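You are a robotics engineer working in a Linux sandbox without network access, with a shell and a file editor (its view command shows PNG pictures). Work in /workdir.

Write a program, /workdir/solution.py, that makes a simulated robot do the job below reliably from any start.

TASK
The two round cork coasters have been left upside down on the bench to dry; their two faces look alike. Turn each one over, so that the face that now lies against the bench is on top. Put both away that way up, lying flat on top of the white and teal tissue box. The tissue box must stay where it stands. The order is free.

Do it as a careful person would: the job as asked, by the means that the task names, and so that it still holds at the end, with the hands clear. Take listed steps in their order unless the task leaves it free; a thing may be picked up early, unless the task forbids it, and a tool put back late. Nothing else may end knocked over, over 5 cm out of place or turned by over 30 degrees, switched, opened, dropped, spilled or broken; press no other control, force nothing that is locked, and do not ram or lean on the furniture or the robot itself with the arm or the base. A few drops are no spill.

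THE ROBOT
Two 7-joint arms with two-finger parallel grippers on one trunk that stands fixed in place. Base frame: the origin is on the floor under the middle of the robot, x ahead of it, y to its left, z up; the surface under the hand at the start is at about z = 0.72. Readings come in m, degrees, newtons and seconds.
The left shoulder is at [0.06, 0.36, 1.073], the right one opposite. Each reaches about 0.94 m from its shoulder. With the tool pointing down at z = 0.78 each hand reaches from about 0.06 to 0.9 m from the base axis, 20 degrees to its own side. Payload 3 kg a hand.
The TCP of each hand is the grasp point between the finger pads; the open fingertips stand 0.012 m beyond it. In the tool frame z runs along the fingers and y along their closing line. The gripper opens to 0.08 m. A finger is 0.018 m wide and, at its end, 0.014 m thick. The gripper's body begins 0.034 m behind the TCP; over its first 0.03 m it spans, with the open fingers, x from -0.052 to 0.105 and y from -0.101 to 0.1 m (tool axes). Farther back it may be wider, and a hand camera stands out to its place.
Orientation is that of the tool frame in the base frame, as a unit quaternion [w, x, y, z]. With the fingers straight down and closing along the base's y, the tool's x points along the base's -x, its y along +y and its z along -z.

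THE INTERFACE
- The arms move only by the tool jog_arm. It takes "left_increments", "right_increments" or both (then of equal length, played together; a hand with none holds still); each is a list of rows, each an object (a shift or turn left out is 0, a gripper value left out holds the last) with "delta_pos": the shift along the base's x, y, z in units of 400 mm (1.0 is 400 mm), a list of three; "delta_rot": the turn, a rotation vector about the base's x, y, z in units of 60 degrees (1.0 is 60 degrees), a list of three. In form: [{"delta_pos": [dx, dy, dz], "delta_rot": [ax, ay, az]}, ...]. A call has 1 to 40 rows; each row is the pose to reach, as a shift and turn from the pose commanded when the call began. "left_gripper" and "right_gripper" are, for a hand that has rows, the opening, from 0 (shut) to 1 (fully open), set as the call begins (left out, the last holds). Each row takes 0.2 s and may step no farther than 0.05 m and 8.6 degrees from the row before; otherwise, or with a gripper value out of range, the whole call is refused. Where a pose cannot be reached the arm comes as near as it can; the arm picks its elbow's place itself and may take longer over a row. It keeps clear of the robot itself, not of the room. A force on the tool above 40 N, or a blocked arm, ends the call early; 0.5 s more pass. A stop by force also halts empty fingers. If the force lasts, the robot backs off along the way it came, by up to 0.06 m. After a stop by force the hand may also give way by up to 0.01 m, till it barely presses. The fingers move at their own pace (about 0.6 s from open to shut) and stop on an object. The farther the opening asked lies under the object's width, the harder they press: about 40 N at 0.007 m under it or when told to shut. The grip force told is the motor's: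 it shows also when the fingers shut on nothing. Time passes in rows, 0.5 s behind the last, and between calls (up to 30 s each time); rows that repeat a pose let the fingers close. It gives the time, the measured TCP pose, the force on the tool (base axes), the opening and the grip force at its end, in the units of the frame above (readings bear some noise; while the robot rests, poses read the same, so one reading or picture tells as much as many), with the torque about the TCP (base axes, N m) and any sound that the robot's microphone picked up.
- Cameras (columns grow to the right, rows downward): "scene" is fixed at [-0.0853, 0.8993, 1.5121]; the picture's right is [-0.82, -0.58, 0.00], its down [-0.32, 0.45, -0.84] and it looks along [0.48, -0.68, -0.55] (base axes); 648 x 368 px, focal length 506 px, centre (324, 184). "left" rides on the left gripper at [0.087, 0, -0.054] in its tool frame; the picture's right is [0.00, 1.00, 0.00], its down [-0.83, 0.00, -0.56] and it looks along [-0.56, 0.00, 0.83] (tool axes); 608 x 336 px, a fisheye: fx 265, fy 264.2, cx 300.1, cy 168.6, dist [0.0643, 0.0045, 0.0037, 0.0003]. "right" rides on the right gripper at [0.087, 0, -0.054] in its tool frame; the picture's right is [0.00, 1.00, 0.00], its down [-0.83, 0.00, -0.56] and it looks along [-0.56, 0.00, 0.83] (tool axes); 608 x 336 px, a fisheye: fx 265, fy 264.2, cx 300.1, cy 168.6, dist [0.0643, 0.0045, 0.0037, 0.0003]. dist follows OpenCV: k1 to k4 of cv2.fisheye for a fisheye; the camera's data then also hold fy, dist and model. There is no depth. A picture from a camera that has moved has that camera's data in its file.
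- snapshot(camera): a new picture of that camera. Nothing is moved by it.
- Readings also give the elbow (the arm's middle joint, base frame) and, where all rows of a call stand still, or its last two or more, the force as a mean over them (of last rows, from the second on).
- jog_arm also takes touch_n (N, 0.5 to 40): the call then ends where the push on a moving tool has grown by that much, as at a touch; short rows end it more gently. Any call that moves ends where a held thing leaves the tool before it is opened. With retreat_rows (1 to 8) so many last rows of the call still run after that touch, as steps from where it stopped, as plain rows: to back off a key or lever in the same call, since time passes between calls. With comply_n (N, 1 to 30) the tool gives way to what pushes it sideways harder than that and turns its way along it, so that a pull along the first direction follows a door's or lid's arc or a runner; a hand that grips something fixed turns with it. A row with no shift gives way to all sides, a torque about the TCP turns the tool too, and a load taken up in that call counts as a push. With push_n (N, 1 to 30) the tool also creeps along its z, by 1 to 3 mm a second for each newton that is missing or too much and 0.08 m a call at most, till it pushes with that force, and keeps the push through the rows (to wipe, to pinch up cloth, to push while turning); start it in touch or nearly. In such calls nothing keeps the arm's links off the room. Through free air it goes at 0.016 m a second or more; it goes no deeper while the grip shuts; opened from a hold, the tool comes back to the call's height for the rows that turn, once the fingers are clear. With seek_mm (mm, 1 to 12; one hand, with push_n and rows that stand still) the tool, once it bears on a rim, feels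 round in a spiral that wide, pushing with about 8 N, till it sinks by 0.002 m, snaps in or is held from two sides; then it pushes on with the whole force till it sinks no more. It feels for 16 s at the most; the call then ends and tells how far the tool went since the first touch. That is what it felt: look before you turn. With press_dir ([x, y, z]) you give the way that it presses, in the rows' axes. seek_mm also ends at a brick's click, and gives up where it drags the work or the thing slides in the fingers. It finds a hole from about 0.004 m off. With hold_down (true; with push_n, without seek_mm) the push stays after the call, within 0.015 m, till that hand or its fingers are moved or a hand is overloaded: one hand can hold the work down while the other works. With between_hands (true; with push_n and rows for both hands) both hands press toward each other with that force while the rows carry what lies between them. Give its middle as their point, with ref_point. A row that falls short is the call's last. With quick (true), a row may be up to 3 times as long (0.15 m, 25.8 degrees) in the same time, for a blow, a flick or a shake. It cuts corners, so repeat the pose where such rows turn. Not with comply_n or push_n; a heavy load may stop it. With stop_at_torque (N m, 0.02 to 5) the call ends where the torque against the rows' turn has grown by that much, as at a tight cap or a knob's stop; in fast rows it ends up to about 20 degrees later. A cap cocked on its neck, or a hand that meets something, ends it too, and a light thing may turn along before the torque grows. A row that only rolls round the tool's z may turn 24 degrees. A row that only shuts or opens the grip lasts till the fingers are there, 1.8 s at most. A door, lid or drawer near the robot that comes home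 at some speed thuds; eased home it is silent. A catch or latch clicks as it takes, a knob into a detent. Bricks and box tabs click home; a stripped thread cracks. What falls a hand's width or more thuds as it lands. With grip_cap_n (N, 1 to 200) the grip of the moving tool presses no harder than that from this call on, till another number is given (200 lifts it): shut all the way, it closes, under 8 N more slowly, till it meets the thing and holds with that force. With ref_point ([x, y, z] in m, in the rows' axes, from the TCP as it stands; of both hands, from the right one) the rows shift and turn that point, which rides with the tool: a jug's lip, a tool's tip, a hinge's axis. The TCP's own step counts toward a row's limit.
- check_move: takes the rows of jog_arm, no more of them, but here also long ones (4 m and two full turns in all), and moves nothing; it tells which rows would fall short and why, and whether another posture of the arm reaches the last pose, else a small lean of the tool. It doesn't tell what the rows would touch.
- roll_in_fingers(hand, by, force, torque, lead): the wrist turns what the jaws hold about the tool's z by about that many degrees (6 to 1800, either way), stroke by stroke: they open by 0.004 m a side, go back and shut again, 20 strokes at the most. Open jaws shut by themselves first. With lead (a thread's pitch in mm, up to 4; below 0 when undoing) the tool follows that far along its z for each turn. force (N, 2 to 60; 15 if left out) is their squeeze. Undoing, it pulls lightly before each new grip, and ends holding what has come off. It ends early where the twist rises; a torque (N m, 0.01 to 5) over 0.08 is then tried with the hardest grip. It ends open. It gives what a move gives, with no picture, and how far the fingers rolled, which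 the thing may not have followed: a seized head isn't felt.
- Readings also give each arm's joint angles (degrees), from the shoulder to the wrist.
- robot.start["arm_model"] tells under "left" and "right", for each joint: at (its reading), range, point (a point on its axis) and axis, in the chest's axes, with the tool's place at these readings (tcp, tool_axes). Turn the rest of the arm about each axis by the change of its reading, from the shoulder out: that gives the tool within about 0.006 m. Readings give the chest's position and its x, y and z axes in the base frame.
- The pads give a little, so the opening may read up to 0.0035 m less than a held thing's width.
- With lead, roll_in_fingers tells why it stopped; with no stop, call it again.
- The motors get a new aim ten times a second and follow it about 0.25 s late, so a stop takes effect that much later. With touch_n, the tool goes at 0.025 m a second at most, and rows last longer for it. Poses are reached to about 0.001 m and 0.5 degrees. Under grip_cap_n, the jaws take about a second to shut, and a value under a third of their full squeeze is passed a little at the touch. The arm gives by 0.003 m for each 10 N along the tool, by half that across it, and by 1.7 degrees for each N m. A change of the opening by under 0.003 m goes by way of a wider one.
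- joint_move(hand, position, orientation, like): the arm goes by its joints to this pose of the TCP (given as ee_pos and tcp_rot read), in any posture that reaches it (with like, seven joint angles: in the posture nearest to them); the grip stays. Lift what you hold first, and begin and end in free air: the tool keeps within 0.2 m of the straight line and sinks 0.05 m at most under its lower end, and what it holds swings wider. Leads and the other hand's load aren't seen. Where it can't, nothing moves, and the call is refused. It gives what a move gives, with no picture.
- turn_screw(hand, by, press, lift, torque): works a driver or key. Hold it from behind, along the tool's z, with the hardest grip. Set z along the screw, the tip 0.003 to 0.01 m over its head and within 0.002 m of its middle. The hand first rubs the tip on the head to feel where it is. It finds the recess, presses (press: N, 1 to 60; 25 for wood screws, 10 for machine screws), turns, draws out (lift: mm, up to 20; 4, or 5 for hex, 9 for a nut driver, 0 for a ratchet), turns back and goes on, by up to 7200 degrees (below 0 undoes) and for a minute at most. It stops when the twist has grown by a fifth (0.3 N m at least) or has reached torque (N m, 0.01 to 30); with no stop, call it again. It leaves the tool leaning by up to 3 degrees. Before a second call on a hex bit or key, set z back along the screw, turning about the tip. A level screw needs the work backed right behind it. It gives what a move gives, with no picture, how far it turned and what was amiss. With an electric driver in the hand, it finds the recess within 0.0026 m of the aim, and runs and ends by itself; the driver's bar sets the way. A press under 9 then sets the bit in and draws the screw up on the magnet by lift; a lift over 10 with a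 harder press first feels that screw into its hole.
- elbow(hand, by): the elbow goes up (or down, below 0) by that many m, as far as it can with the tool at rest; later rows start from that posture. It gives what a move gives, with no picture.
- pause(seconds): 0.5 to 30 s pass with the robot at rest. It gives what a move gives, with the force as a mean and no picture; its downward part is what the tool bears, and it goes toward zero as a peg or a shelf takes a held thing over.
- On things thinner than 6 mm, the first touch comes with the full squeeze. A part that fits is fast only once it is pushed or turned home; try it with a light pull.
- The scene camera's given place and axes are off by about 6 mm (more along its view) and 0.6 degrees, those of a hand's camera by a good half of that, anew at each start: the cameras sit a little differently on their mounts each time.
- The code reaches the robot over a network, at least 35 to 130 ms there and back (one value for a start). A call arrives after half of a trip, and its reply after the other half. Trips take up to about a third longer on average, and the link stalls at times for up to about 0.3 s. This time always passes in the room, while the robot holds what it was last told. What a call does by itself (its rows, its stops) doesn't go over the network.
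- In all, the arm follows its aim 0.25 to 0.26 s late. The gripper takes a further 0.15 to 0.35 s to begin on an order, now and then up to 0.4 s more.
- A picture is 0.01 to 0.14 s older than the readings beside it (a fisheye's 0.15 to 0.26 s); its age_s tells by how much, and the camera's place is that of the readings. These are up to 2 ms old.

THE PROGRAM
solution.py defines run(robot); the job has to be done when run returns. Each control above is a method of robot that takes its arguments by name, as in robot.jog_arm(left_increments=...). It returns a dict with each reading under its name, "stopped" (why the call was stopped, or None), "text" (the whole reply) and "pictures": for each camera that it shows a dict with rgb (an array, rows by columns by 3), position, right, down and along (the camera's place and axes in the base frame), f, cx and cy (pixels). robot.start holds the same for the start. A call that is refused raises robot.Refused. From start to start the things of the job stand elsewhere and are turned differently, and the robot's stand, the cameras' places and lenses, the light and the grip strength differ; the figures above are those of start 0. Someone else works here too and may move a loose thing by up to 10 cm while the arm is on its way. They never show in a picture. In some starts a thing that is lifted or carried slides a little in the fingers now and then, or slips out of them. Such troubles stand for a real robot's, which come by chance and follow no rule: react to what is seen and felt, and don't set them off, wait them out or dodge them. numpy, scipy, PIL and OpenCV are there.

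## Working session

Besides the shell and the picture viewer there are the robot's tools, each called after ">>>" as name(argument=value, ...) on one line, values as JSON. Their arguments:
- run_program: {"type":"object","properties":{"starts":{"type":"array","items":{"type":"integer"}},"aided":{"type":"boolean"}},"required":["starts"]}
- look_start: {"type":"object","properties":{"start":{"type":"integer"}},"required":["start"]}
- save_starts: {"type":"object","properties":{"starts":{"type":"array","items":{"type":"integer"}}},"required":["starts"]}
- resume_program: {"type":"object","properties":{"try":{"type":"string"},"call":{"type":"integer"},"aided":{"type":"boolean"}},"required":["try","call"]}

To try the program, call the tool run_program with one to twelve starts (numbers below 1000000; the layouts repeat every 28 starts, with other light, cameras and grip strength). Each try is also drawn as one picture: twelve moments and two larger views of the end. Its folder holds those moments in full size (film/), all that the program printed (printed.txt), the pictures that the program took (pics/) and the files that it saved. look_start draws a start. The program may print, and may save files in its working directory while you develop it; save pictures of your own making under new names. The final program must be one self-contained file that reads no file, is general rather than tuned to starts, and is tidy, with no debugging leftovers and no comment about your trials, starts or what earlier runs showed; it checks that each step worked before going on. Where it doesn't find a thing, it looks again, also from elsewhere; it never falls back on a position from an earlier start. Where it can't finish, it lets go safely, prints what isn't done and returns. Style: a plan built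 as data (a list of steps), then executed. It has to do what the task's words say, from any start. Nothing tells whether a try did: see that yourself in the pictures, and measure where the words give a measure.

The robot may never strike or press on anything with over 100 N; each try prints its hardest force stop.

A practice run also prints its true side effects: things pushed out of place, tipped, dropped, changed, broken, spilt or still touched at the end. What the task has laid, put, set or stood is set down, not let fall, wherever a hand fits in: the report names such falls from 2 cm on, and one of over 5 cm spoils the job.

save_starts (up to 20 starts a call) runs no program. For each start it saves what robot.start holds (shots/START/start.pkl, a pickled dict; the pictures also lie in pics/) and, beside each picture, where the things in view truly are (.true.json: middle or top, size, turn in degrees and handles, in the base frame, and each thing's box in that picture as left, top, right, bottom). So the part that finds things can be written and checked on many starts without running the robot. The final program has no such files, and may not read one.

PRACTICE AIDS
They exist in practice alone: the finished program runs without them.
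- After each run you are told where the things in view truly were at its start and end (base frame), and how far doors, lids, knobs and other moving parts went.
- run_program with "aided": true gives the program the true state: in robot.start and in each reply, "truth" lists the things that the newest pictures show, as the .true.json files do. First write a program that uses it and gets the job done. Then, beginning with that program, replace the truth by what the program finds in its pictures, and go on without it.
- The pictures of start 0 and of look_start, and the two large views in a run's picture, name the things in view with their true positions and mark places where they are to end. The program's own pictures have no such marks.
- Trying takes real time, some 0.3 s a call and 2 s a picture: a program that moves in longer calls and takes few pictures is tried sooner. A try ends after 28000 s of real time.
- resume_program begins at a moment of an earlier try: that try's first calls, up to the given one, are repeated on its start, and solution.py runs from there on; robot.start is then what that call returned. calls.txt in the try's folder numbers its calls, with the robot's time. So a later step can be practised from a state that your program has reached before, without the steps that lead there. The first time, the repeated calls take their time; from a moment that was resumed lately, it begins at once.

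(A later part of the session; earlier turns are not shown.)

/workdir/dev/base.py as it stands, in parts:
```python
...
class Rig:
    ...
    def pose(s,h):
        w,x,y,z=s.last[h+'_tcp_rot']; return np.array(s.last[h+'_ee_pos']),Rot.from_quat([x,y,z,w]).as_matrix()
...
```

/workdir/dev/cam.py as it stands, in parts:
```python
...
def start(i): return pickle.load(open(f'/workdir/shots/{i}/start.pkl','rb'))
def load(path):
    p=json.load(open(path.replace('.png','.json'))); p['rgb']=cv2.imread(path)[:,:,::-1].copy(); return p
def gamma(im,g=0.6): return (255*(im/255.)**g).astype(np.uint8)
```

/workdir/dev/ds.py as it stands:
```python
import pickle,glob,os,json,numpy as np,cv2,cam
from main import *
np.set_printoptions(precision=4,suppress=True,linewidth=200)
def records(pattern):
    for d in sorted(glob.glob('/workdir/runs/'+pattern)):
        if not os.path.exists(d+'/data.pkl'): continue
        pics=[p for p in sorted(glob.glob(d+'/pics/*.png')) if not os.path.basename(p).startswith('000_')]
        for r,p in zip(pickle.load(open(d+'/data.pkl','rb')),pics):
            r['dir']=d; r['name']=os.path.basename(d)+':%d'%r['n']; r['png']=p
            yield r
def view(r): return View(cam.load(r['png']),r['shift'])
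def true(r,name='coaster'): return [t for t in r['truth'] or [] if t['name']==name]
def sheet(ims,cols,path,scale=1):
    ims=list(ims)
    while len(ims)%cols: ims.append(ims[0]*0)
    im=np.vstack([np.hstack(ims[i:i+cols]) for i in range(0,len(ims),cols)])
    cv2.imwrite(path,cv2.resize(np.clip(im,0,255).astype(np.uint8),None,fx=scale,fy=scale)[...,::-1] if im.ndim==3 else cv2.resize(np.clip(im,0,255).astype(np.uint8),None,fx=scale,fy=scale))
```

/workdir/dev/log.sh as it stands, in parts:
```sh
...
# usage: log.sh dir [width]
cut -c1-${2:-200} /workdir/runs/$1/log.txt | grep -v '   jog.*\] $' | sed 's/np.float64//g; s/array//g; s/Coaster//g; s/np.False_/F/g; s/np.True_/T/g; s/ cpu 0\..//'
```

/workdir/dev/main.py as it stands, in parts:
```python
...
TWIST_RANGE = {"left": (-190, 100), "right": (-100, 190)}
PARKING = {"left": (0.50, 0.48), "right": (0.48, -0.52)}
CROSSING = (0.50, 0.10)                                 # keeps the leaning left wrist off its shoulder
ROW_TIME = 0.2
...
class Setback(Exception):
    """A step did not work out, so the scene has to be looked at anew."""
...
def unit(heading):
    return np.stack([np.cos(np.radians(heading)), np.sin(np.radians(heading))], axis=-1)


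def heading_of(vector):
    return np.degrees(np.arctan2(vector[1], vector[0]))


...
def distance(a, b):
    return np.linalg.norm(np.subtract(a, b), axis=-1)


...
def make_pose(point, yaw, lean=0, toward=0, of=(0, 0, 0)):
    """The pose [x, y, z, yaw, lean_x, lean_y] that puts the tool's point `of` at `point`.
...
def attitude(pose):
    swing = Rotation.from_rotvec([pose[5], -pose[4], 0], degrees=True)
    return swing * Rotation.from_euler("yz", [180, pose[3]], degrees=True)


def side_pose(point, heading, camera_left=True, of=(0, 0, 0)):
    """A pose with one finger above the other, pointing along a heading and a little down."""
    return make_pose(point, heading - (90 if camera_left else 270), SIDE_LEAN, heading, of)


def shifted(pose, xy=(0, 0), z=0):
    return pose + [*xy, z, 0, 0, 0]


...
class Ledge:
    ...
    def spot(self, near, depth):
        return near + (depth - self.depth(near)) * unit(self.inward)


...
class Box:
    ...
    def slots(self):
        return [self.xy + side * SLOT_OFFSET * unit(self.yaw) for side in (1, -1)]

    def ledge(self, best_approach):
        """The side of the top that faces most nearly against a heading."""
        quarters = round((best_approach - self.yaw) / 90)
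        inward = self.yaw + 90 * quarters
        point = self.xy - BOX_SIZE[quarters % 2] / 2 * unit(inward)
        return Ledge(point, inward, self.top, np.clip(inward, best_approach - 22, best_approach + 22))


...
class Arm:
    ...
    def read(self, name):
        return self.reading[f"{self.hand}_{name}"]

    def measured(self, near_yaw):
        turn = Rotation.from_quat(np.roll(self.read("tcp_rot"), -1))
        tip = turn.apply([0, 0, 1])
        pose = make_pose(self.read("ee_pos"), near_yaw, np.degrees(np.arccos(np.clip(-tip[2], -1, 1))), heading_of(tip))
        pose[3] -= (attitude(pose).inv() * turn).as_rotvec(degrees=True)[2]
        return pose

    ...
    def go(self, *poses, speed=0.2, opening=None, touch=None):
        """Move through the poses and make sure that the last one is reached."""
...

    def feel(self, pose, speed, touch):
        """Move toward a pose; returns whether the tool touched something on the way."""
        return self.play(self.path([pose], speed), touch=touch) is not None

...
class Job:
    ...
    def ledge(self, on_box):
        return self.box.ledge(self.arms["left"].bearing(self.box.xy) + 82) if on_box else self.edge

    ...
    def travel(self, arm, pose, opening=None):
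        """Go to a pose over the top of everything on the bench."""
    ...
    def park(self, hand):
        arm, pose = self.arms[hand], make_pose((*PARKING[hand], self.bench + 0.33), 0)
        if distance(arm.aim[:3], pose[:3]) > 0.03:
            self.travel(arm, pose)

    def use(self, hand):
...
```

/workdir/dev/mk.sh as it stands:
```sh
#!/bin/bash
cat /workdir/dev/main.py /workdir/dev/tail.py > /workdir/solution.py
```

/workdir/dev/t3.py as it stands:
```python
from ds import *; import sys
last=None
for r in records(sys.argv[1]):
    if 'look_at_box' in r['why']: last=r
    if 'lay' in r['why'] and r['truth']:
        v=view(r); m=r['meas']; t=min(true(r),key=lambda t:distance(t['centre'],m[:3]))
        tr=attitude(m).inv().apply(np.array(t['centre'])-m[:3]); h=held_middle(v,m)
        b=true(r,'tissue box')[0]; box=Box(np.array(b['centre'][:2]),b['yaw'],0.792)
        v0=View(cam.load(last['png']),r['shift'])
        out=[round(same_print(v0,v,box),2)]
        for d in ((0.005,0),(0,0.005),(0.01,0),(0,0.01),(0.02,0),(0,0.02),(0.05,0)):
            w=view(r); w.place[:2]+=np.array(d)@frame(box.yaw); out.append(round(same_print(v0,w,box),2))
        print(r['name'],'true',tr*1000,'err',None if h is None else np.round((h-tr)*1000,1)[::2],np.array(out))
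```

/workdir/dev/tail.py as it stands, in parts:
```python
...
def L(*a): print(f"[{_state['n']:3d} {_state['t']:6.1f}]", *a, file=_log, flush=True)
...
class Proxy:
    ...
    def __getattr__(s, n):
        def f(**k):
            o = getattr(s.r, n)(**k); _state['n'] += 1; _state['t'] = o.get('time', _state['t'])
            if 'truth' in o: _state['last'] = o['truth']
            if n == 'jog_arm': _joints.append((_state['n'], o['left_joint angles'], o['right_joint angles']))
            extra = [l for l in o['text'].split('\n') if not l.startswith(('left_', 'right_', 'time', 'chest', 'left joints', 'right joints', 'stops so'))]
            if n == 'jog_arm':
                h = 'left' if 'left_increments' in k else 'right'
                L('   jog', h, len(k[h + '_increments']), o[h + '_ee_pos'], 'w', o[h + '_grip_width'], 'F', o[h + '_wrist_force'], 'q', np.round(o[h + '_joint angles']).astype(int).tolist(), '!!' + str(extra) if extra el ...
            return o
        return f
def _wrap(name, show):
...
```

```bash
cd /workdir/dev; python3 - <<'E'
s=open('main.py').read()
s=s.replace('''PARKING = {"left": (0.50, 0.48), "right": (0.48, -0.52)}
CROSSING = (0.50, 0.10) ''','''PARKING = {"left": (0.58, 0.46), "right": (0.58, -0.46)}
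PARKED_JOINTS = [-11, 15, 0, 103, 0, 88, -11]           # elbow up, wrist unwound
CROSSING = (0.55, 0.08) ''')
s=s.replace('''        arm, pose = self.arms[hand], make_pose((*PARKING[hand], self.bench + 0.33), 0)
        if distance(arm.aim[:3], pose[:3]) > 0.03:
            self.travel(arm, pose)
''','''        arm, pose = self.arms[hand], make_pose((*PARKING[hand], self.bench + 0.32), 0, 25, 180)
        if not np.allclose(arm.aim, pose, atol=0.03):
            if arm.aim[2] < self.bench + 0.2:
                arm.go(shifted(arm.aim, z=self.bench + 0.22 - arm.aim[2]))
            arm.go_by_joints(pose, PARKED_JOINTS)
''')
s=s.replace('''    def feel(self, pose, speed, touch):''','''    def go_by_joints(self, pose, joints):
        self.reading = self.robot.joint_move(hand=self.hand, position=pose[:3].tolist(), like=joints,
                                             orientation=np.roll(attitude(pose).as_quat(), 1).tolist())
        self.aim = self.measured(pose[3])
        if self.reading["stopped"] or distance(self.aim[:3], pose[:3]) > 0.01:
            raise Setback(f"the {self.hand} arm did not get to its pose")
        self.aim = pose

    def feel(self, pose, speed, touch):''')
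open('main.py','w').write(s)
s=open('tail.py').read()
s=s.replace("""            return o
""","""            if n == 'joint_move': L('   jog', k['hand'], 'JM', o[k['hand'] + '_ee_pos'], np.round(o[k['hand'] + '_joint angles']).astype(int).tolist(), '!!' + str(extra) if extra else '')
            return o
""")
open('tail.py','w').write(s)
E
./mk.sh
```

```text
(no output)
```

>>> run_program(starts=[8,21,23,6], aided=true)

```text
start 8: the program ran to its end; ended at 434 s after 179 calls; force stops 0; side effects: coaster on the floor; coaster was dropped, not set down; picture: runs/012_start8/film.png
truly, at the start (base frame, m): coaster middle [0.687, 0.041, 0.723], turned -90.0 degrees; tissue box middle [0.573, 0.232, 0.756], turned -127.0 degrees; coaster middle [0.682, -0.08, 0.723], turned -90.0 degrees; room key middle [0.865, -0.2, 0.721], turned -90.0 degrees; right bench drawer middle [0.694, -0.349, 0.593], slid to 0.0 (shut 0.0, open 0.36); left bench drawer middle [0.694, 0.248, 0.593], slid to 0.0 (shut 0.0, open 0.36)
truly, at the end (base frame, m): tissue box middle [0.573, 0.232, 0.756], turned -127.0 degrees; coaster middle [0.606, 0.276, 0.795], turned 142.0 degrees
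truly, parts that move: right bench drawer slides from 0 (shut) to 360 (open) mm: 0 at the start, 0 to 0 on the way, 0 at the end; left bench drawer slides from 0 (shut) to 360 (open) mm: 0 at the start, 0 to 0 on the way, 0 at the end
Setback: the left arm was stopped (stopped in row 14 (left hand): the held thing left the tool; the commanded pose is now the measured one).
Setback: a coaster is not where it should be.
Not done: 1 coaster(s) not found on the bench or the box.
time 433.7 calls 179

start 21: the program ran to its end; ended at 361 s after 148 calls; force stops 0; side effects: none; picture: runs/012_start21/film.png
truly, at the start (base frame, m): coaster middle [0.687, -0.009, 0.723], turned -90.0 degrees; tissue box middle [0.607, 0.158, 0.756], turned -166.0 degrees; coaster middle [0.682, -0.13, 0.723], turned -90.0 degrees
truly, at the end (base frame, m): coaster middle [0.552, 0.143, 0.795], turned 177.0 degrees; tissue box middle [0.607, 0.158, 0.756], turned -166.0 degrees; coaster middle [0.661, 0.17, 0.795], turned 175.0 degrees
truly, parts that move: right bench drawer slides from 0 (shut) to 360 (open) mm: 0 at the start, 0 to 0 on the way, 0 at the end; left bench drawer slides from 0 (shut) to 360 (open) mm: 0 at the start, 0 to 0 on the way, 0 at the end
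Both coasters lie turned over on the tissue box.
time 361.3 calls 148

start 23: the program ran to its end; ended at 333 s after 140 calls; force stops 0; side effects: none; picture: runs/012_start23/film.png
truly, at the start (base frame, m): coaster middle [0.587, -0.009, 0.723], turned -90.0 degrees; tissue box middle [0.443, 0.395, 0.756], turned 74.0 degrees; coaster middle [0.582, -0.13, 0.723], turned -90.0 degrees; room key middle [0.765, -0.25, 0.721], turned -90.0 degrees; left bench drawer middle [0.594, 0.198, 0.593], slid to 0.0 (shut 0.0, open 0.36); coiled ivory cable small plug middle [0.843, -0.035, 0.732], turned -177.0 degrees; coiled ivory cable middle [0.867, -0.018, 0.727]; coiled ivory cable wide plug middle [0.886, -0.027, 0.735], turned -162.0 degrees; clear organiser box middle [0.897, -0.02, 0.733], turned -90.0 degrees; front left coiled white cable wide plug middle [0.851, 0.05, 0.735], turned 25.0 degrees; right bench drawer middle [0.594, -0.399, 0.593], slid to 0.0 (shut 0.0, open 0.36)
truly, at the end (base frame, m): coaster middle [0.425, 0.341, 0.795], turned 166.0 degrees; tissue box middle [0.443, 0.395, 0.756], turned 74.0 degrees; coaster middle [0.458, 0.449, 0.795], turned 137.0 degrees; left white pillow middle [0.876, 0.561, 0.792]; room key middle [0.765, -0.25, 0.721], turned -90.0 degrees
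truly, parts that move: left bench drawer slides from 0 (shut) to 360 (open) mm: 0 at the start, 0 to 0 on the way, 0 at the end; right bench drawer slides from 0 (shut) to 360 (open) mm: 0 at the start, 0 to 0 on the way, 0 at the end
Both coasters lie turned over on the tissue box.
time 333.3 calls 140

start 6: the program ran to its end; ended at 340 s after 140 calls; force stops 0; side effects: none; picture: runs/012_start6/film.png
truly, at the start (base frame, m): coaster middle [0.637, 0.041, 0.723], turned -90.0 degrees; tissue box middle [0.569, 0.457, 0.756], turned 111.0 degrees; coaster middle [0.632, -0.08, 0.723], turned -90.0 degrees; room key middle [0.815, -0.2, 0.721], turned -90.0 degrees; left bench drawer middle [0.644, 0.248, 0.593], slid to 0.0 (shut 0.0, open 0.36); coiled ivory cable small plug middle [0.893, 0.016, 0.732], turned -177.0 degrees
truly, at the end (base frame, m): coaster middle [0.589, 0.406, 0.795], turned -161.0 degrees; tissue box middle [0.569, 0.457, 0.756], turned 111.0 degrees; coaster middle [0.549, 0.511, 0.795], turned -158.0 degrees
truly, parts that move: left bench drawer slides from 0 (shut) to 360 (open) mm: 0 at the start, 0 to 0 on the way, 0 at the end; right bench drawer slides from 0 (shut) to 360 (open) mm: 0 at the start, 0 to 0 on the way, 0 at the end
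Both coasters lie turned over on the tissue box.
time 339.5 calls 140
```

```bash
cd /workdir/runs; grep -n SETBACK 012_start8/log.txt | cut -c1-260; n=$(grep -n SETBACK 012_start8/log.txt | head -1 | cut -d: -f1); sed -n "$((n-16)),$((n+75))p" 012_start8/log.txt | sed 's/np.float64//g; s/array//g; s/Coaster//g; s/ F \[[^]]*\]//' | cut -c1-190
```

```text
159:[112  274.4] SETBACK Setback('the left arm was stopped (stopped in row 14 (left hand): the held thing left the tool; the commanded pose is now the measured one)') [([0.562, -0.052, 0.723], 180), ([0.606, 0.276, 0.795], 0)]
235:[159  397.4] SETBACK Setback('a coaster is not where it should be') [([0.816, 0.058, 0.003], 180), ([0.606, 0.276, 0.795], 0)]
[101  238.6] STEP pinch [(xy=([ 0.4935, -0.0488]), on_box=False, turned=False)]
[102  241.1]    jog right 9 [0.5282, -0.0483, 0.9402] w 0.0797 q [16, 22, 16, 108, 5, 68, 29] 
[103  243.4]    jog right JM [0.5799, -0.4593, 1.0405] [-8, 14, -1, 103, -4, 88, -8] 
[104  250.7]    jog left 33 [0.4943, 0.0211, 0.9342] w 0.0798 q [18, 8, 20, 136, -68, 23, -59] 
[105  257.5]    jog left 31 [0.4282, -0.0489, 0.8136] w 0.0798 q [41, 33, 21, 132, -116, 72, -112] 
[106  260.0]    jog left 10 [0.428, -0.0484, 0.7542] w 0.0798 q [43, 42, 18, 127, -119, 74, -107] 
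[107  260.0]    confirm [ 0.4906 -0.0542] sc 0.949 sh 0.96 err [-4.4 -5.2] vs [ 0.4935 -0.0488]
[108  263.4]    jog left 14 [0.4731, -0.0486, 0.7543] w 0.0798 q [40, 44, 17, 123, -123, 71, -110] 
[109  263.4]    confirm [ 0.4917 -0.055 ] sc 0.942 sh 0.87 err [-3.3 -6. ] vs [ 0.4935 -0.0488]
[110  266.1]    jog left 5 [0.4731, -0.0486, 0.7543] w 0.0056 q [40, 44, 17, 123, -123, 71, -110] 
[110  266.1]   truth [([0.506, -0.049, 0.742], 160), ([0.606, 0.276, 0.795], 0)]
[110  266.1] STEP lift [(xy=([ 0.4935, -0.0488]), on_box=False, turned=False)]
[111  271.1]    jog left 22 [0.5536, -0.0495, 0.8287] w 0.0056 q [35, 36, 14, 119, -124, 60, -118] 
[111  271.1]   truth [([0.586, -0.05, 0.817], 160), ([0.606, 0.276, 0.795], 0)]
[111  271.1] STEP turn_over [(xy=([ 0.4935, -0.0488]), on_box=False, turned=False)]
[112  274.4]    jog left 22 [0.5536, -0.048, 0.829] w 0.0 q [24, 38, 26, 120, -127, 66, -34] !!['stopped in row 14 (left hand): the held thing left the tool; the commanded pose is now the me
[112  274.4] SETBACK Setback('the left arm was stopped (stopped in row 14 (left hand): the held thing left the tool; the commanded pose is now the measured one)') [([0.562, -0.052, 0.723], 1
[112  274.4] STEP find_box []
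[113  282.9]    jog left 40 [0.5773, 0.1292, 0.9769] w 0.0798 q [-15, 17, 40, 115, -9, 60, -10] 
[114  285.9]    jog left 12 [0.6299, 0.2311, 1.0072] w 0.0798 q [-13, 27, 29, 92, -6, 88, 18] 
[115  285.9]    fit_box ('[0.5729 0.2303] sc 1.000 sh 0.94 err [-0.1 -1.7]', (53.4), -127.0) cpu 0.2
[115  285.9]   truth [([0.562, -0.052, 0.723], 180), ([0.606, 0.276, 0.795], 0)]
[115  285.9] STEP find_coasters []
[115  285.9]    find_discs ['[0.6047 0.2741] sc 0.992 sh 0.87 err [-1.3 -1.9]'] cpu 0.1
[116  288.6]    jog left JM [0.5805, 0.4598, 1.0399] [-10, 14, 0, 102, -4, 89, -8] 
[117  293.1]    jog right 16 [0.62, -0.0997, 0.986] w 0.0797 q [13, 25, 12, 95, 1, 74, 24] 
[118  293.1]    find_discs ['[ 0.5609 -0.0511] sc 0.998 sh 1.00 err [-1.1  0.9]'] cpu 0.1
[118  293.1]   truth [([0.562, -0.052, 0.723], 180), ([0.606, 0.276, 0.795], 0)]
[118  293.1] STEP check_faces []
[119  294.8]    jog right JM [0.5798, -0.4617, 1.0414] [-8, 13, -1, 103, -4, 88, -9] 
[120  298.5]    jog left 12 [0.6386, 0.2748, 0.9106] w 0.0798 q [2, 28, 7, 101, 0, 71, 8] 
[121  298.5]    find_discs ['[0.6042 0.2747] sc 0.989 sh 0.88 err [-1.8 -1.3]'] cpu 0.1
[121  298.5]    likeness 0.16 cpu 1.0
[121  298.5]    likeness 0.16 cpu 1.0
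[122  302.5]    jog left 7 [0.6388, 0.2741, 0.9406] w 0.0798 q [1, 26, 7, 100, 0, 74, 8] 
[123  304.4]    jog left JM [0.5811, 0.4584, 1.0404] [-9, 14, 0, 102, -4, 89, -8] 
[124  308.6]    jog right 18 [0.5944, -0.0511, 0.8406] w 0.0797 q [17, 39, 12, 95, 2, 64, 27] 
[125  308.6]    find_discs ['[ 0.5611 -0.0513] sc 1.001 sh 1.00 err [-0.9  0.7]'] cpu 0.1
[125  308.6]    likeness 0.95 cpu 1.0
[125  308.6]    likeness 0.94 cpu 1.0
[125  308.6]   truth [([0.562, -0.052, 0.723], 180), ([0.606, 0.276, 0.795], 0)]
[125  308.6] STEP sight [(xy=([ 0.5611, -0.0513]), on_box=False, turned=np.False_)]
[126  308.6]    find_discs ['[ 0.561  -0.0513] sc 1.001 sh 1.00 err [-1.   0.7]'] cpu 0.1
[126  308.6]   truth [([0.562, -0.052, 0.723], 180), ([0.606, 0.276, 0.795], 0)]
[126  308.6] STEP bring_near_ledge [(xy=([ 0.561 , -0.0513]), on_box=False, turned=np.False_)]
[127  313.8]    jog right 12 [0.575, -0.0516, 0.8346] w 0.0797 q [17, 40, 13, 96, 4, 68, 26] 
[128  313.8]    find_edge (Ledge(point=([ 0.478 , -0.0506]), inward=(0.0), z=(0.7202999999999999), approach=(0.0)), []) cpu 0.1
[128  313.8]   truth [([0.562, -0.052, 0.723], 180), ([0.606, 0.276, 0.795], 0)]
[128  313.8] STEP bring_over_ledge [(xy=([ 0.561 , -0.0513]), on_box=False, turned=np.False_)]
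[128  313.8]   PUSH right 0.6 [ 0.561  -0.0513] -> [ 0.494  -0.0513] [0. 0. 0.]
[129  319.1]    jog right 21 [0.6234, -0.0507, 0.7648] w 0.0477 q [23, 43, 6, 104, -7, 33, 33] 
[130  319.1]    confirm [ 0.5607 -0.0509] sc 1.005 sh 0.67 err [-1.3  1.1] vs [ 0.561  -0.0513]
[131  322.1]    jog right 12 [0.6223, -0.0511, 0.7346] w 0.0477 q [22, 47, 7, 102, -9, 31, 35] 
[132  322.1]    confirm [ 0.5613 -0.0507] sc 1.014 sh 0.68 err [-0.7  1.3] vs [ 0.561  -0.0513]
[133  326.3]    jog right 18 [0.5453, -0.0516, 0.735] w 0.0477 q [25, 40, 6, 118, -10, 23, 39] 
[134  327.9]    jog right 5 [0.551, -0.0513, 0.7478] w 0.0477 q [25, 38, 6, 118, -10, 25, 39] 
[135  331.6]    jog right 16 [0.5268, -0.0513, 0.8399] w 0.0797 q [18, 31, 14, 111, 4, 56, 28] 
[136  331.6]    find_discs ['[ 0.4919 -0.0514] sc 1.000 sh 1.00 err [-1.1  0.6]'] cpu 0.1
[136  331.6]   truth [([0.493, -0.052, 0.723], 180), ([0.606, 0.276, 0.795], 0)]
[136  331.6] STEP pinch [(xy=([ 0.4919, -0.0514]), on_box=False, turned=np.False_)]
[137  334.1]    jog right 9 [0.5271, -0.0516, 0.9396] w 0.0797 q [16, 21, 15, 109, 5, 68, 29] 
[138  336.6]    jog right JM [0.5798, -0.4588, 1.0403] [-8, 14, -2, 103, -4, 88, -8] 
[139  344.4]    jog left 32 [0.4959, 0.0218, 0.9344] w 0.0798 q [18, 8, 19, 136, -65, 23, -59] 
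[140  351.1]    jog left 31 [0.4275, -0.0518, 0.8148] w 0.0798 q [42, 33, 20, 131, -115, 71, -112] 
[141  353.7]    jog left 10 [0.4262, -0.0506, 0.7539] w 0.0798 q [43, 43, 19, 127, -118, 75, -108] 
[142  353.7]    confirm [ 0.489  -0.0568] sc 0.949 sh 0.92 err [-4.  -4.8] vs [ 0.4919 -0.0514]
[143  357.1]    jog left 14 [0.4707, -0.0506, 0.7543] w 0.0798 q [41, 44, 17, 123, -122, 71, -110] 
[144  357.1]    confirm [ 0.4899 -0.0575] sc 0.942 sh 0.86 err [-3.1 -5.5] vs [ 0.4919 -0.0514]
[145  359.6]    jog left 5 [0.4707, -0.0506, 0.7543] w 0.0053 q [41, 44, 17, 123, -122, 71, -110] 
[145  359.6]   truth [([0.503, -0.052, 0.742], 160), ([0.606, 0.276, 0.795], 0)]
[145  359.6] STEP lift [(xy=([ 0.4919, -0.0514]), on_box=False, turned=np.False_)]
[146  364.5]    jog left 22 [0.5512, -0.0515, 0.8287] w 0.0053 q [35, 36, 15, 119, -123, 61, -118] 
[146  364.5]   truth [([0.584, -0.052, 0.817], 160), ([0.606, 0.276, 0.795], 0)]
[146  364.5] STEP turn_over [(xy=([ 0.4919, -0.0514]), on_box=False, turned=np.False_)]
[147  369.6]    jog left 22 [0.5527, -0.0509, 0.8294] w 0.0052 q [16, 42, 35, 120, -130, 70, 34] 
[148  371.6]    jog left 7 [0.5517, -0.0515, 0.8297] w 0.0054 q [13, 43, 38, 120, -131, 72, 55] 
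[148  371.6]   truth [([0.589, -0.083, 0.817], 20), ([0.606, 0.276, 0.795], 0)]
[148  371.6] STEP lay_on_box [(xy=([ 0.4919, -0.0514]), on_box=False, turned=True), ([0.5395, 0.1853])]
[149  377.4]    jog left 26 [0.498, 0.1297, 0.8489] w 0.0054 q [9, 38, 41, 126, -86, 96, 68] 
[150  378.7]    jog left 4 [0.4984, 0.1297, 0.835] w 0.0054 q [10, 40, 40, 125, -87, 96, 69] 
[151  378.7]    same_print 0.72 cpu 0.0
[151  378.7]    held_middle (([-0.0696,  0.    ,  0.1086]), 'true', ([-0.0301, -0.0007,  0.044 ])) cpu 0.0
[152  383.1]    jog left 19 [0.3996, 0.1144, 0.8565] w 0.0054 q [13, 34, 47, 133, -75, 100, 76] 
[153  384.9]    jog left 6 [0.3994, 0.1145, 0.8498] w 0.0054 q [13, 35, 47, 133, -76, 100, 77] 
[154  386.2]    jog left 2 [0.3994, 0.1145, 0.8498] w 0.0245 q [13, 35, 47, 133, -76, 100, 77] !!['heard: thud, thud']
[155  387.6]    jog left 2 [0.3994, 0.1145, 0.8498] w 0.0484 q [13, 35, 47, 133, -76, 100, 77] 
[156  388.9]    jog left 2 [0.3994, 0.1145, 0.8498] w 0.0799 q [13, 35, 47, 133, -76, 100, 77] 
[157  391.3]    jog left 9 [0.3741, 0.0775, 0.845] w 0.0799 q [18, 40, 48, 128, -73, 104, 78] 
[157  391.3]   truth [([0.816, 0.058, 0.003], 180), ([0.606, 0.276, 0.795], 0)]
[157  391.3] STEP sight [(xy=([0.5127, 0.1492]), on_box=True, turned=True)]
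[158  397.4]    jog left 28 [0.5466, 0.15, 0.9117] w 0.0799 q [-35, 36, 62, 115, -24, 68, 40] 
[159  397.4]    find_discs ['[0.6033 0.2753] sc 0.979 sh 0.62 err [-2.7 -0.7]'] cpu 0.0
```

View /workdir/runs/012_start8/film.png

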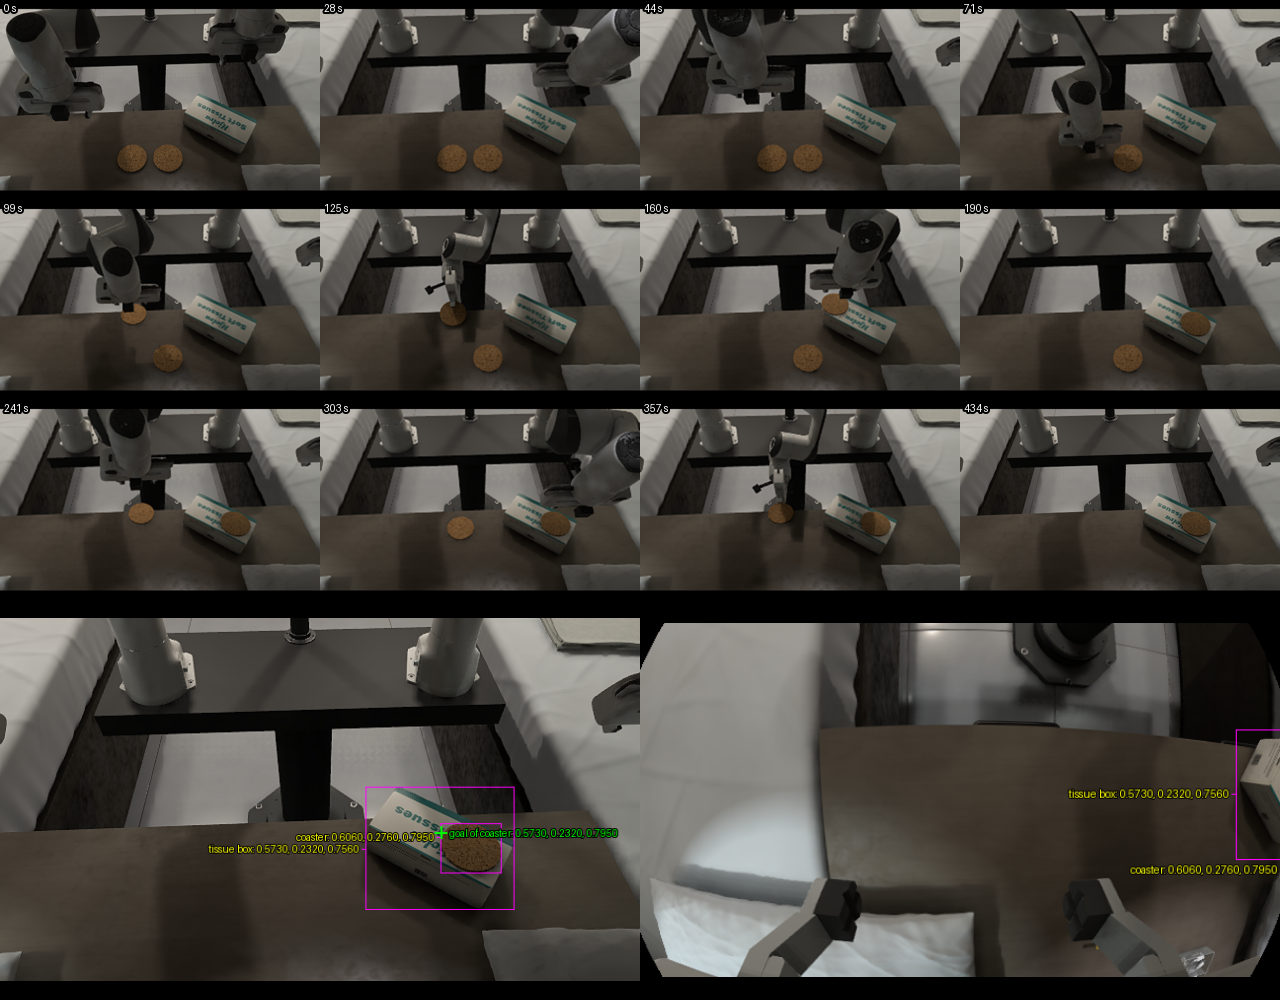

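```bash
cd /workdir/dev; python3 t3.py '012*'; grep -h CAL ../runs/01[12]*/log.txt; grep -h confirm ../runs/012*/log.txt | awk '$8<0.98 || $8>1.02 {print}' | cut -c1-110 | head -30; python3 - <<'E'
from ds import *
R=[r for r in records('012*') if 'lay' in r['why']]
print([r['name'] for r in R])
sheet([cam.gamma(view(r).rgb,0.7)[:,200:420] for r in R],4,'../view/a.png',1.5)
E
```

```text
012_start21:63 true [ 0.895   0.454  33.5457] err [-0.5 -0.1] [ 0.94  0.69  0.74  0.46  0.43  0.35  0.12 -0.06]
012_start21:124 true [ 1.3289  0.0793 33.1016] err None [ 0.74  0.5   0.6   0.28  0.28 -0.08  0.   -0.45]
012_start23:63 true [-29.1189  -0.166   34.949 ] err None [ 0.64  0.66  0.4   0.43  0.2   0.28  0.06 -0.01]
012_start23:116 true [ 0.3392 -0.1145 33.1331] err [ 2.9 -0. ] [0.62 0.61 0.38 0.41 0.17 0.29 0.01 0.09]
012_start6:63 true [-0.1777  0.3666 32.8068] err [-2.6  1. ] [0.56 0.54 0.47 0.4  0.3  0.29 0.1  0.15]
012_start6:116 true [-0.2575 -0.4316 33.0507] err [-3.3  1.6] [0.58 0.57 0.5  0.41 0.32 0.3  0.12 0.17]
012_start8:63 true [-0.0323  0.3662 33.4354] err [ 0.8 -0.6] [0.61 0.5  0.61 0.49 0.38 0.49 0.03 0.03]
012_start8:151 true [-29.6816   0.0592  44.046 ] err [-37.9  63.6] [ 0.74  0.56  0.76  0.44  0.47  0.25  0.05 -0.24]
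[ 17   39.1]   CAL left [-2.5744 -0.1506 -3.7154] bench 0.7205
[ 24   56.7]   CAL right [-3.7475  0.6556  1.7433] bench 0.7205
[ 17   41.2]   CAL left [ 4.1748  3.0015 -7.6851] bench 0.7202
[ 24   59.9]   CAL right [-0.4007  2.5574 -5.6559] bench 0.7202
[ 18   40.9]   CAL left [1.4781 4.3909 1.0094] bench 0.7202
[ 25   57.1]   CAL right [-2.8282  3.2761  1.1895] bench 0.7202
[ 18   38.6]   CAL left [-2.4951 -1.2436 -1.4192] bench 0.7205
[ 25   54.2]   CAL right [ 2.752   1.3452 -3.3553] bench 0.7205
[ 18   39.4]   CAL left [ 1.2004  0.6646 -6.4851] bench 0.7202999999999999
[ 25   54.8]   CAL right [ 1.2985  4.4159 -6.183 ] bench 0.7202999999999999
[ 18   38.5]   CAL left [ 1.0201 -0.9245 -3.7553] bench 0.7202999999999999
[ 25   54.0]   CAL right [-2.6065  1.0412  2.0451] bench 0.7202999999999999
[ 32   66.4]    confirm [ 0.6813 -0.1287] sc 0.999 sh 0.66 err [-0.7  1.3] vs [ 0.6815 -0.1296]
[ 34   69.6]    confirm [ 0.6813 -0.1287] sc 1.006 sh 0.67 err [-0.7  1.3] vs [ 0.6815 -0.1296]
[ 42   89.6]    confirm [ 0.5852 -0.1305] sc 0.999 sh 0.66 err [-0.8  1.5] vs [ 0.5854 -0.1313]
[ 44   92.8]    confirm [ 0.5854 -0.1303] sc 1.007 sh 0.66 err [-0.6  1.7] vs [ 0.5854 -0.1313]
[ 54  124.9]    confirm [ 0.4904 -0.1345] sc 0.952 sh 0.98 err [-3.6 -2.5] vs [ 0.4934 -0.1312]
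[ 56  128.5]    confirm [ 0.4916 -0.1347] sc 0.948 sh 0.91 err [-2.4 -2.7] vs [ 0.4934 -0.1312]
[ 73  172.9]    confirm [0.677 0.128] sc 0.976 sh 0.53 err [-0. -1.] vs [0.6763 0.1282]
[ 75  176.1]    confirm [0.6774 0.128 ] sc 0.964 sh 0.52 err [ 0.4 -1. ] vs [0.6763 0.1282]
[ 85  200.8]    confirm [ 0.6859 -0.0076] sc 1.002 sh 0.63 err [-1.1  1.4] vs [ 0.6865 -0.0083]
[ 87  203.9]    confirm [ 0.6863 -0.0072] sc 1.005 sh 0.68 err [-0.7  1.8] vs [ 0.6865 -0.0083]
[ 93  219.9]    confirm [ 0.6552 -0.0163] sc 0.972 sh 0.80 err [-2.8 -0.3] vs [ 0.6573 -0.016 ]
[ 95  223.0]    confirm [ 0.6538 -0.0162] sc 0.982 sh 0.76 err [-4.2 -0.2] vs [ 0.6573 -0.016 ]
[115  281.4]    confirm [ 0.4923 -0.0808] sc 0.953 sh 0.99 err [-3.7 -2.8] vs [ 0.4954 -0.0774]
[117  285.0]    confirm [ 0.4931 -0.0813] sc 0.943 sh 0.91 err [-2.9 -3.3] vs [ 0.4954 -0.0774]
[134  330.0]    confirm [0.5507 0.0989] sc 0.978 sh 0.63 err [-0.3 -1.1] vs [0.55   0.0992]
[136  333.1]    confirm [0.551  0.0988] sc 0.971 sh 0.63 err [-0.  -1.2] vs [0.55   0.0992]
[ 32   63.5]    confirm [ 0.5815 -0.1287] sc 0.998 sh 0.68 err [-0.5  1.3] vs [ 0.582  -0.1293]
[ 34   66.5]    confirm [ 0.582  -0.1287] sc 1.004 sh 0.68 err [0.  1.3] vs [ 0.582  -0.1293]
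[ 42   85.7]    confirm [ 0.4903 -0.1287] sc 1.002 sh 0.68 err [-0.7  1.3] vs [ 0.4906 -0.129 ]
[ 44   88.7]    confirm [ 0.4903 -0.1286] sc 1.004 sh 0.68 err [-0.7  1.4] vs [ 0.4906 -0.129 ]
[ 54  120.5]    confirm [ 0.3918 -0.1319] sc 0.963 sh 0.98 err [-4.2 -1.9] vs [ 0.3958 -0.1286]
[ 56  123.9]    confirm [ 0.3925 -0.1322] sc 0.960 sh 0.82 err [-3.5 -2.2] vs [ 0.3958 -0.1286]
[ 73  167.3]    confirm [0.4409 0.2949] sc 0.972 sh 0.68 err [-1.1  1.9] vs [0.4395 0.2929]
[ 75  170.3]    confirm [0.4411 0.2951] sc 0.962 sh 0.67 err [-0.9  2.1] vs [0.4395 0.2929]
[ 85  198.6]    confirm [ 0.5863 -0.0077] sc 1.003 sh 0.67 err [-0.7  1.3] vs [ 0.5871 -0.0079]
[ 87  201.7]    confirm [ 0.5865 -0.0077] sc 1.004 sh 0.68 err [-0.5  1.3] vs [ 0.5871 -0.0079]
[ 95  221.6]    confirm [ 0.4898 -0.0381] sc 0.999 sh 0.68 err None vs [ 0.4901 -0.0386]
[ 97  224.6]    confirm [ 0.4901 -0.0381] sc 1.005 sh 0.69 err None vs [ 0.4901 -0.0386]
[107  256.4]    confirm [ 0.3912 -0.041 ] sc 0.960 sh 0.97 err [-3.8 -2. ] vs [ 0.3951 -0.0378]
[109  259.8]    confirm [ 0.3926 -0.0407] sc 0.964 sh 0.84 err [-2.4 -1.7] vs [ 0.3951 -0.0378]
['012_start21:63', '012_start21:124', '012_start23:63', '012_start23:116', '012_start6:63', '012_start6:116', '012_start8:63', '012_start8:151']
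```

View /workdir/view/a.png

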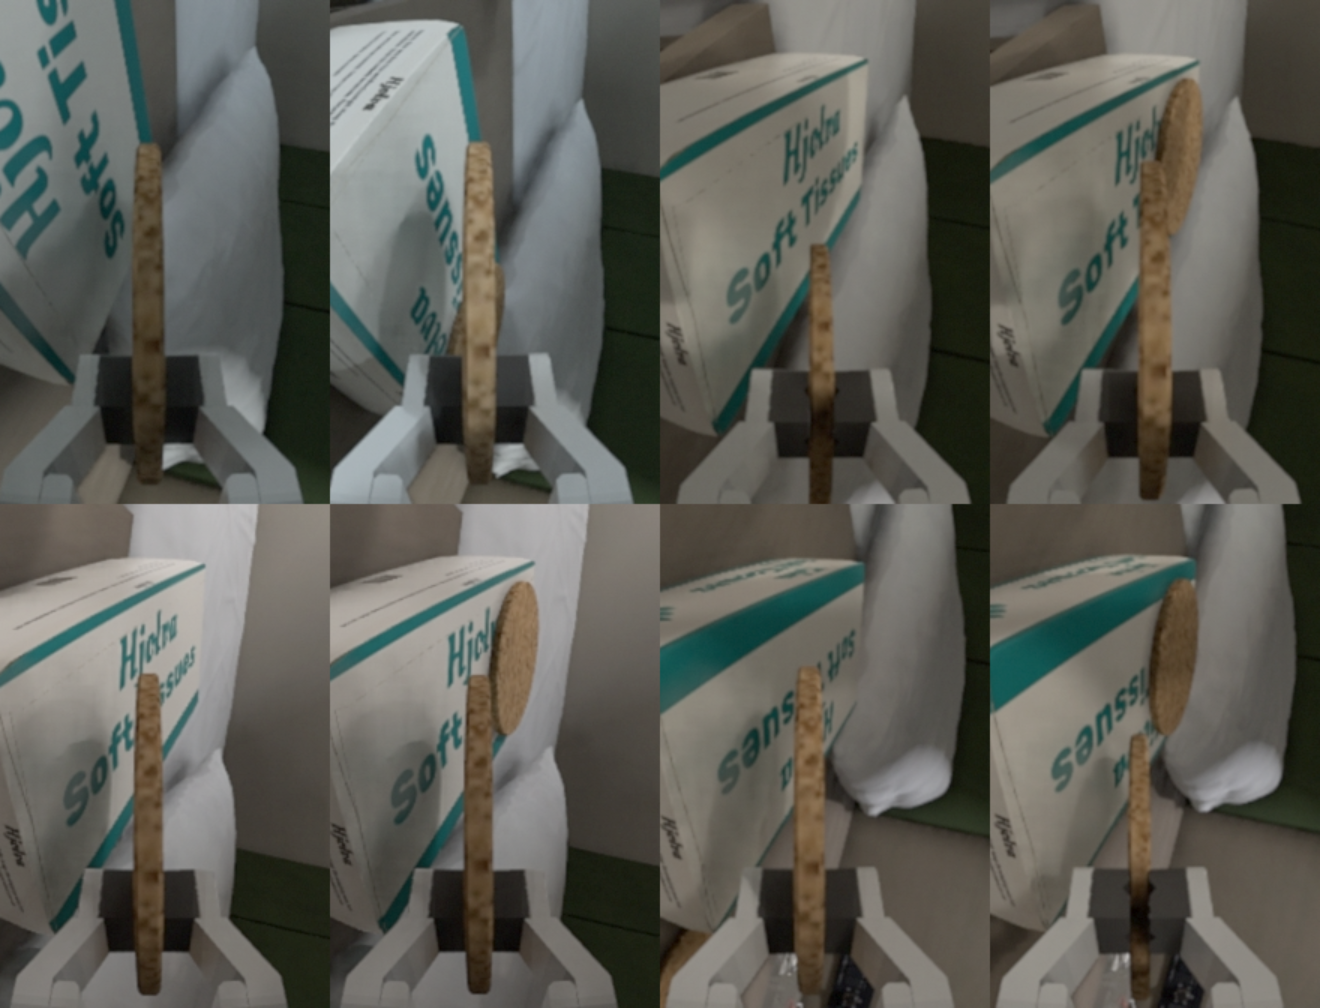

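```bash
cd /workdir/dev; grep -A8 'STEP lift' ../runs/012_start23/log.txt | grep -E 'truth|STEP' | head -5 | cut -c1-120; cat > t4.py <<'E'
from main import *; import cam,kin,json
np.set_printoptions(precision=0,suppress=True,linewidth=200)
def track(K,q,poses):
    worst=99; low=9
    for a,b in zip(poses,poses[1:]):
        for p in np.linspace(a,b,10):
            q,e=K.ik(p[:3],attitude(p).as_matrix(),q,it=14,center=0.02)
            if e>0.003: return None
            worst=min(worst,np.min(np.minimum(q-K.rng[:,0],K.rng[:,1]-q)))
    return q,worst
K=kin.Kin(cam.start(0),'left')
for i in range(28):
    b=[t for t in json.load(open(f'../shots/{i}/pics/000_left.true.json'))['things'] if t['name']=='tissue box'][0]
    box=Box(np.array(b['centre'][:2]),b['yaw'],0.792); sh=np.array([0.06,0.36]); ay=heading_of(box.xy-sh); out=[]
    roll=side_pose((0.5,-0.1,0.83),0); q0,_=K.ik(roll[:3],attitude(roll).as_matrix(),[35,41,30,118,-116,75,58],center=0.01)
    for n in sorted((box.yaw+90*k)%360 for k in range(4)):
        if not 10<n<150: continue
        L=box.ledge(n); res=[]
        for s in box.slots():
            tcp=L.spot(s,-0.006); p=side_pose((*tcp,0.825),n); r=track(K,q0,[roll,shifted(p,z=0.025),p,shifted(p,-0.045*unit(n))])
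            wr=p[:3]-0.207*attitude(p).apply([0,0,1])
            res.append('X' if r is None else f'{r[1]:.0f}/{distance(wr[:2],sh):.2f}')
        out.append((round(n),round(n-ay),res))
    print(i,round(float(distance(box.xy,sh)),2),out)
E
python3 t4.py
```

```text
[ 57  126.3] STEP lift [Coaster(xy=array([ 0.3958, -0.1286]), on_box=False, turned=False)]
[ 58  131.3]   truth [([0.587, -0.009, 0.723], 180), ([0.487, -0.129, 0.817], 160)]
[ 58  131.3] STEP turn_over [Coaster(xy=array([ 0.3958, -0.1286]), on_box=False, turned=False)]
[ 60  138.3]   truth [([0.587, -0.009, 0.723], 180), ([0.488, -0.158, 0.817], 20)]
[ 60  138.3] STEP lay_on_box [Coaster(xy=array([ 0.3958, -0.1286]), on_box=False, turned=True), array([0.4576, 0.4486])]
0 0.46 [(97, 106, ['45/0.63', '45/0.63'])]
1 0.52 [(14, 9, ['9/0.29', 'X']), (104, 99, ['44/0.65', '44/0.65'])]
2 0.55 [(36, 36, ['22/0.34', '22/0.34']), (126, 126, ['X', '31/0.69'])]
3 0.52 [(97, 101, ['43/0.66', '43/0.66'])]
4 0.46 [(57, 58, ['37/0.44', '19/0.33']), (147, 148, ['X', 'X'])]
5 0.41 [(27, 17, ['3/0.22', 'X']), (117, 107, ['45/0.59', '45/0.59'])]
6 0.52 [(21, 10, ['X', '12/0.29']), (111, 100, ['44/0.65', '44/0.65'])]
7 0.48 [(62, 70, ['44/0.48', '44/0.48'])]
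8 0.53 [(53, 67, ['45/0.50', '45/0.50']), (143, 157, ['X', 'X'])]
9 0.51 [(55, 57, ['35/0.43', '35/0.43']), (145, 147, ['X', 'X'])]
10 0.55 [(54, 57, ['32/0.41', '45/0.52']), (144, 147, ['X', 'X'])]
11 0.49 [(83, 104, ['44/0.64', '44/0.64'])]
12 0.48 [(20, 31, ['21/0.34', '7/0.25']), (110, 121, ['30/0.70', '30/0.70'])]
13 0.54 [(14, 26, ['13/0.29', '26/0.37']), (104, 116, ['X', 'X'])]
14 0.52 [(24, 38, ['20/0.33', '20/0.33']), (114, 128, ['X', '36/0.68'])]
15 0.53 [(77, 79, ['45/0.56', '45/0.56'])]
16 0.5 [(95, 91, ['44/0.52', '45/0.62'])]
17 0.49 [(12, 23, ['5/0.23', '5/0.23']), (102, 113, ['45/0.60', '39/0.67'])]
18 0.55 [(24, 40, ['26/0.37', '26/0.37']), (114, 130, ['X', '19/0.72'])]
19 0.49 [(39, 35, ['10/0.27', '25/0.36']), (129, 125, ['19/0.72', '19/0.72'])]
20 0.57 [(34, 38, ['24/0.36', '40/0.45']), (124, 128, ['X', 'X'])]
21 0.58 [(14, 34, ['26/0.37', '26/0.37']), (104, 124, ['14/0.73', 'X'])]
22 0.5 [(84, 99, ['45/0.55', '45/0.64'])]
23 0.38 [(74, 69, ['30/0.40', '30/0.40'])]
24 0.47 [(74, 77, ['45/0.51', '45/0.51'])]
25 0.46 [(21, 44, ['18/0.32', '18/0.32']), (111, 134, ['38/0.64', '30/0.70'])]
26 0.49 [(33, 40, ['19/0.32', '19/0.32']), (123, 130, ['39/0.66', '19/0.72'])]
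27 0.52 [(91, 87, ['45/0.60', '45/0.60'])]
```

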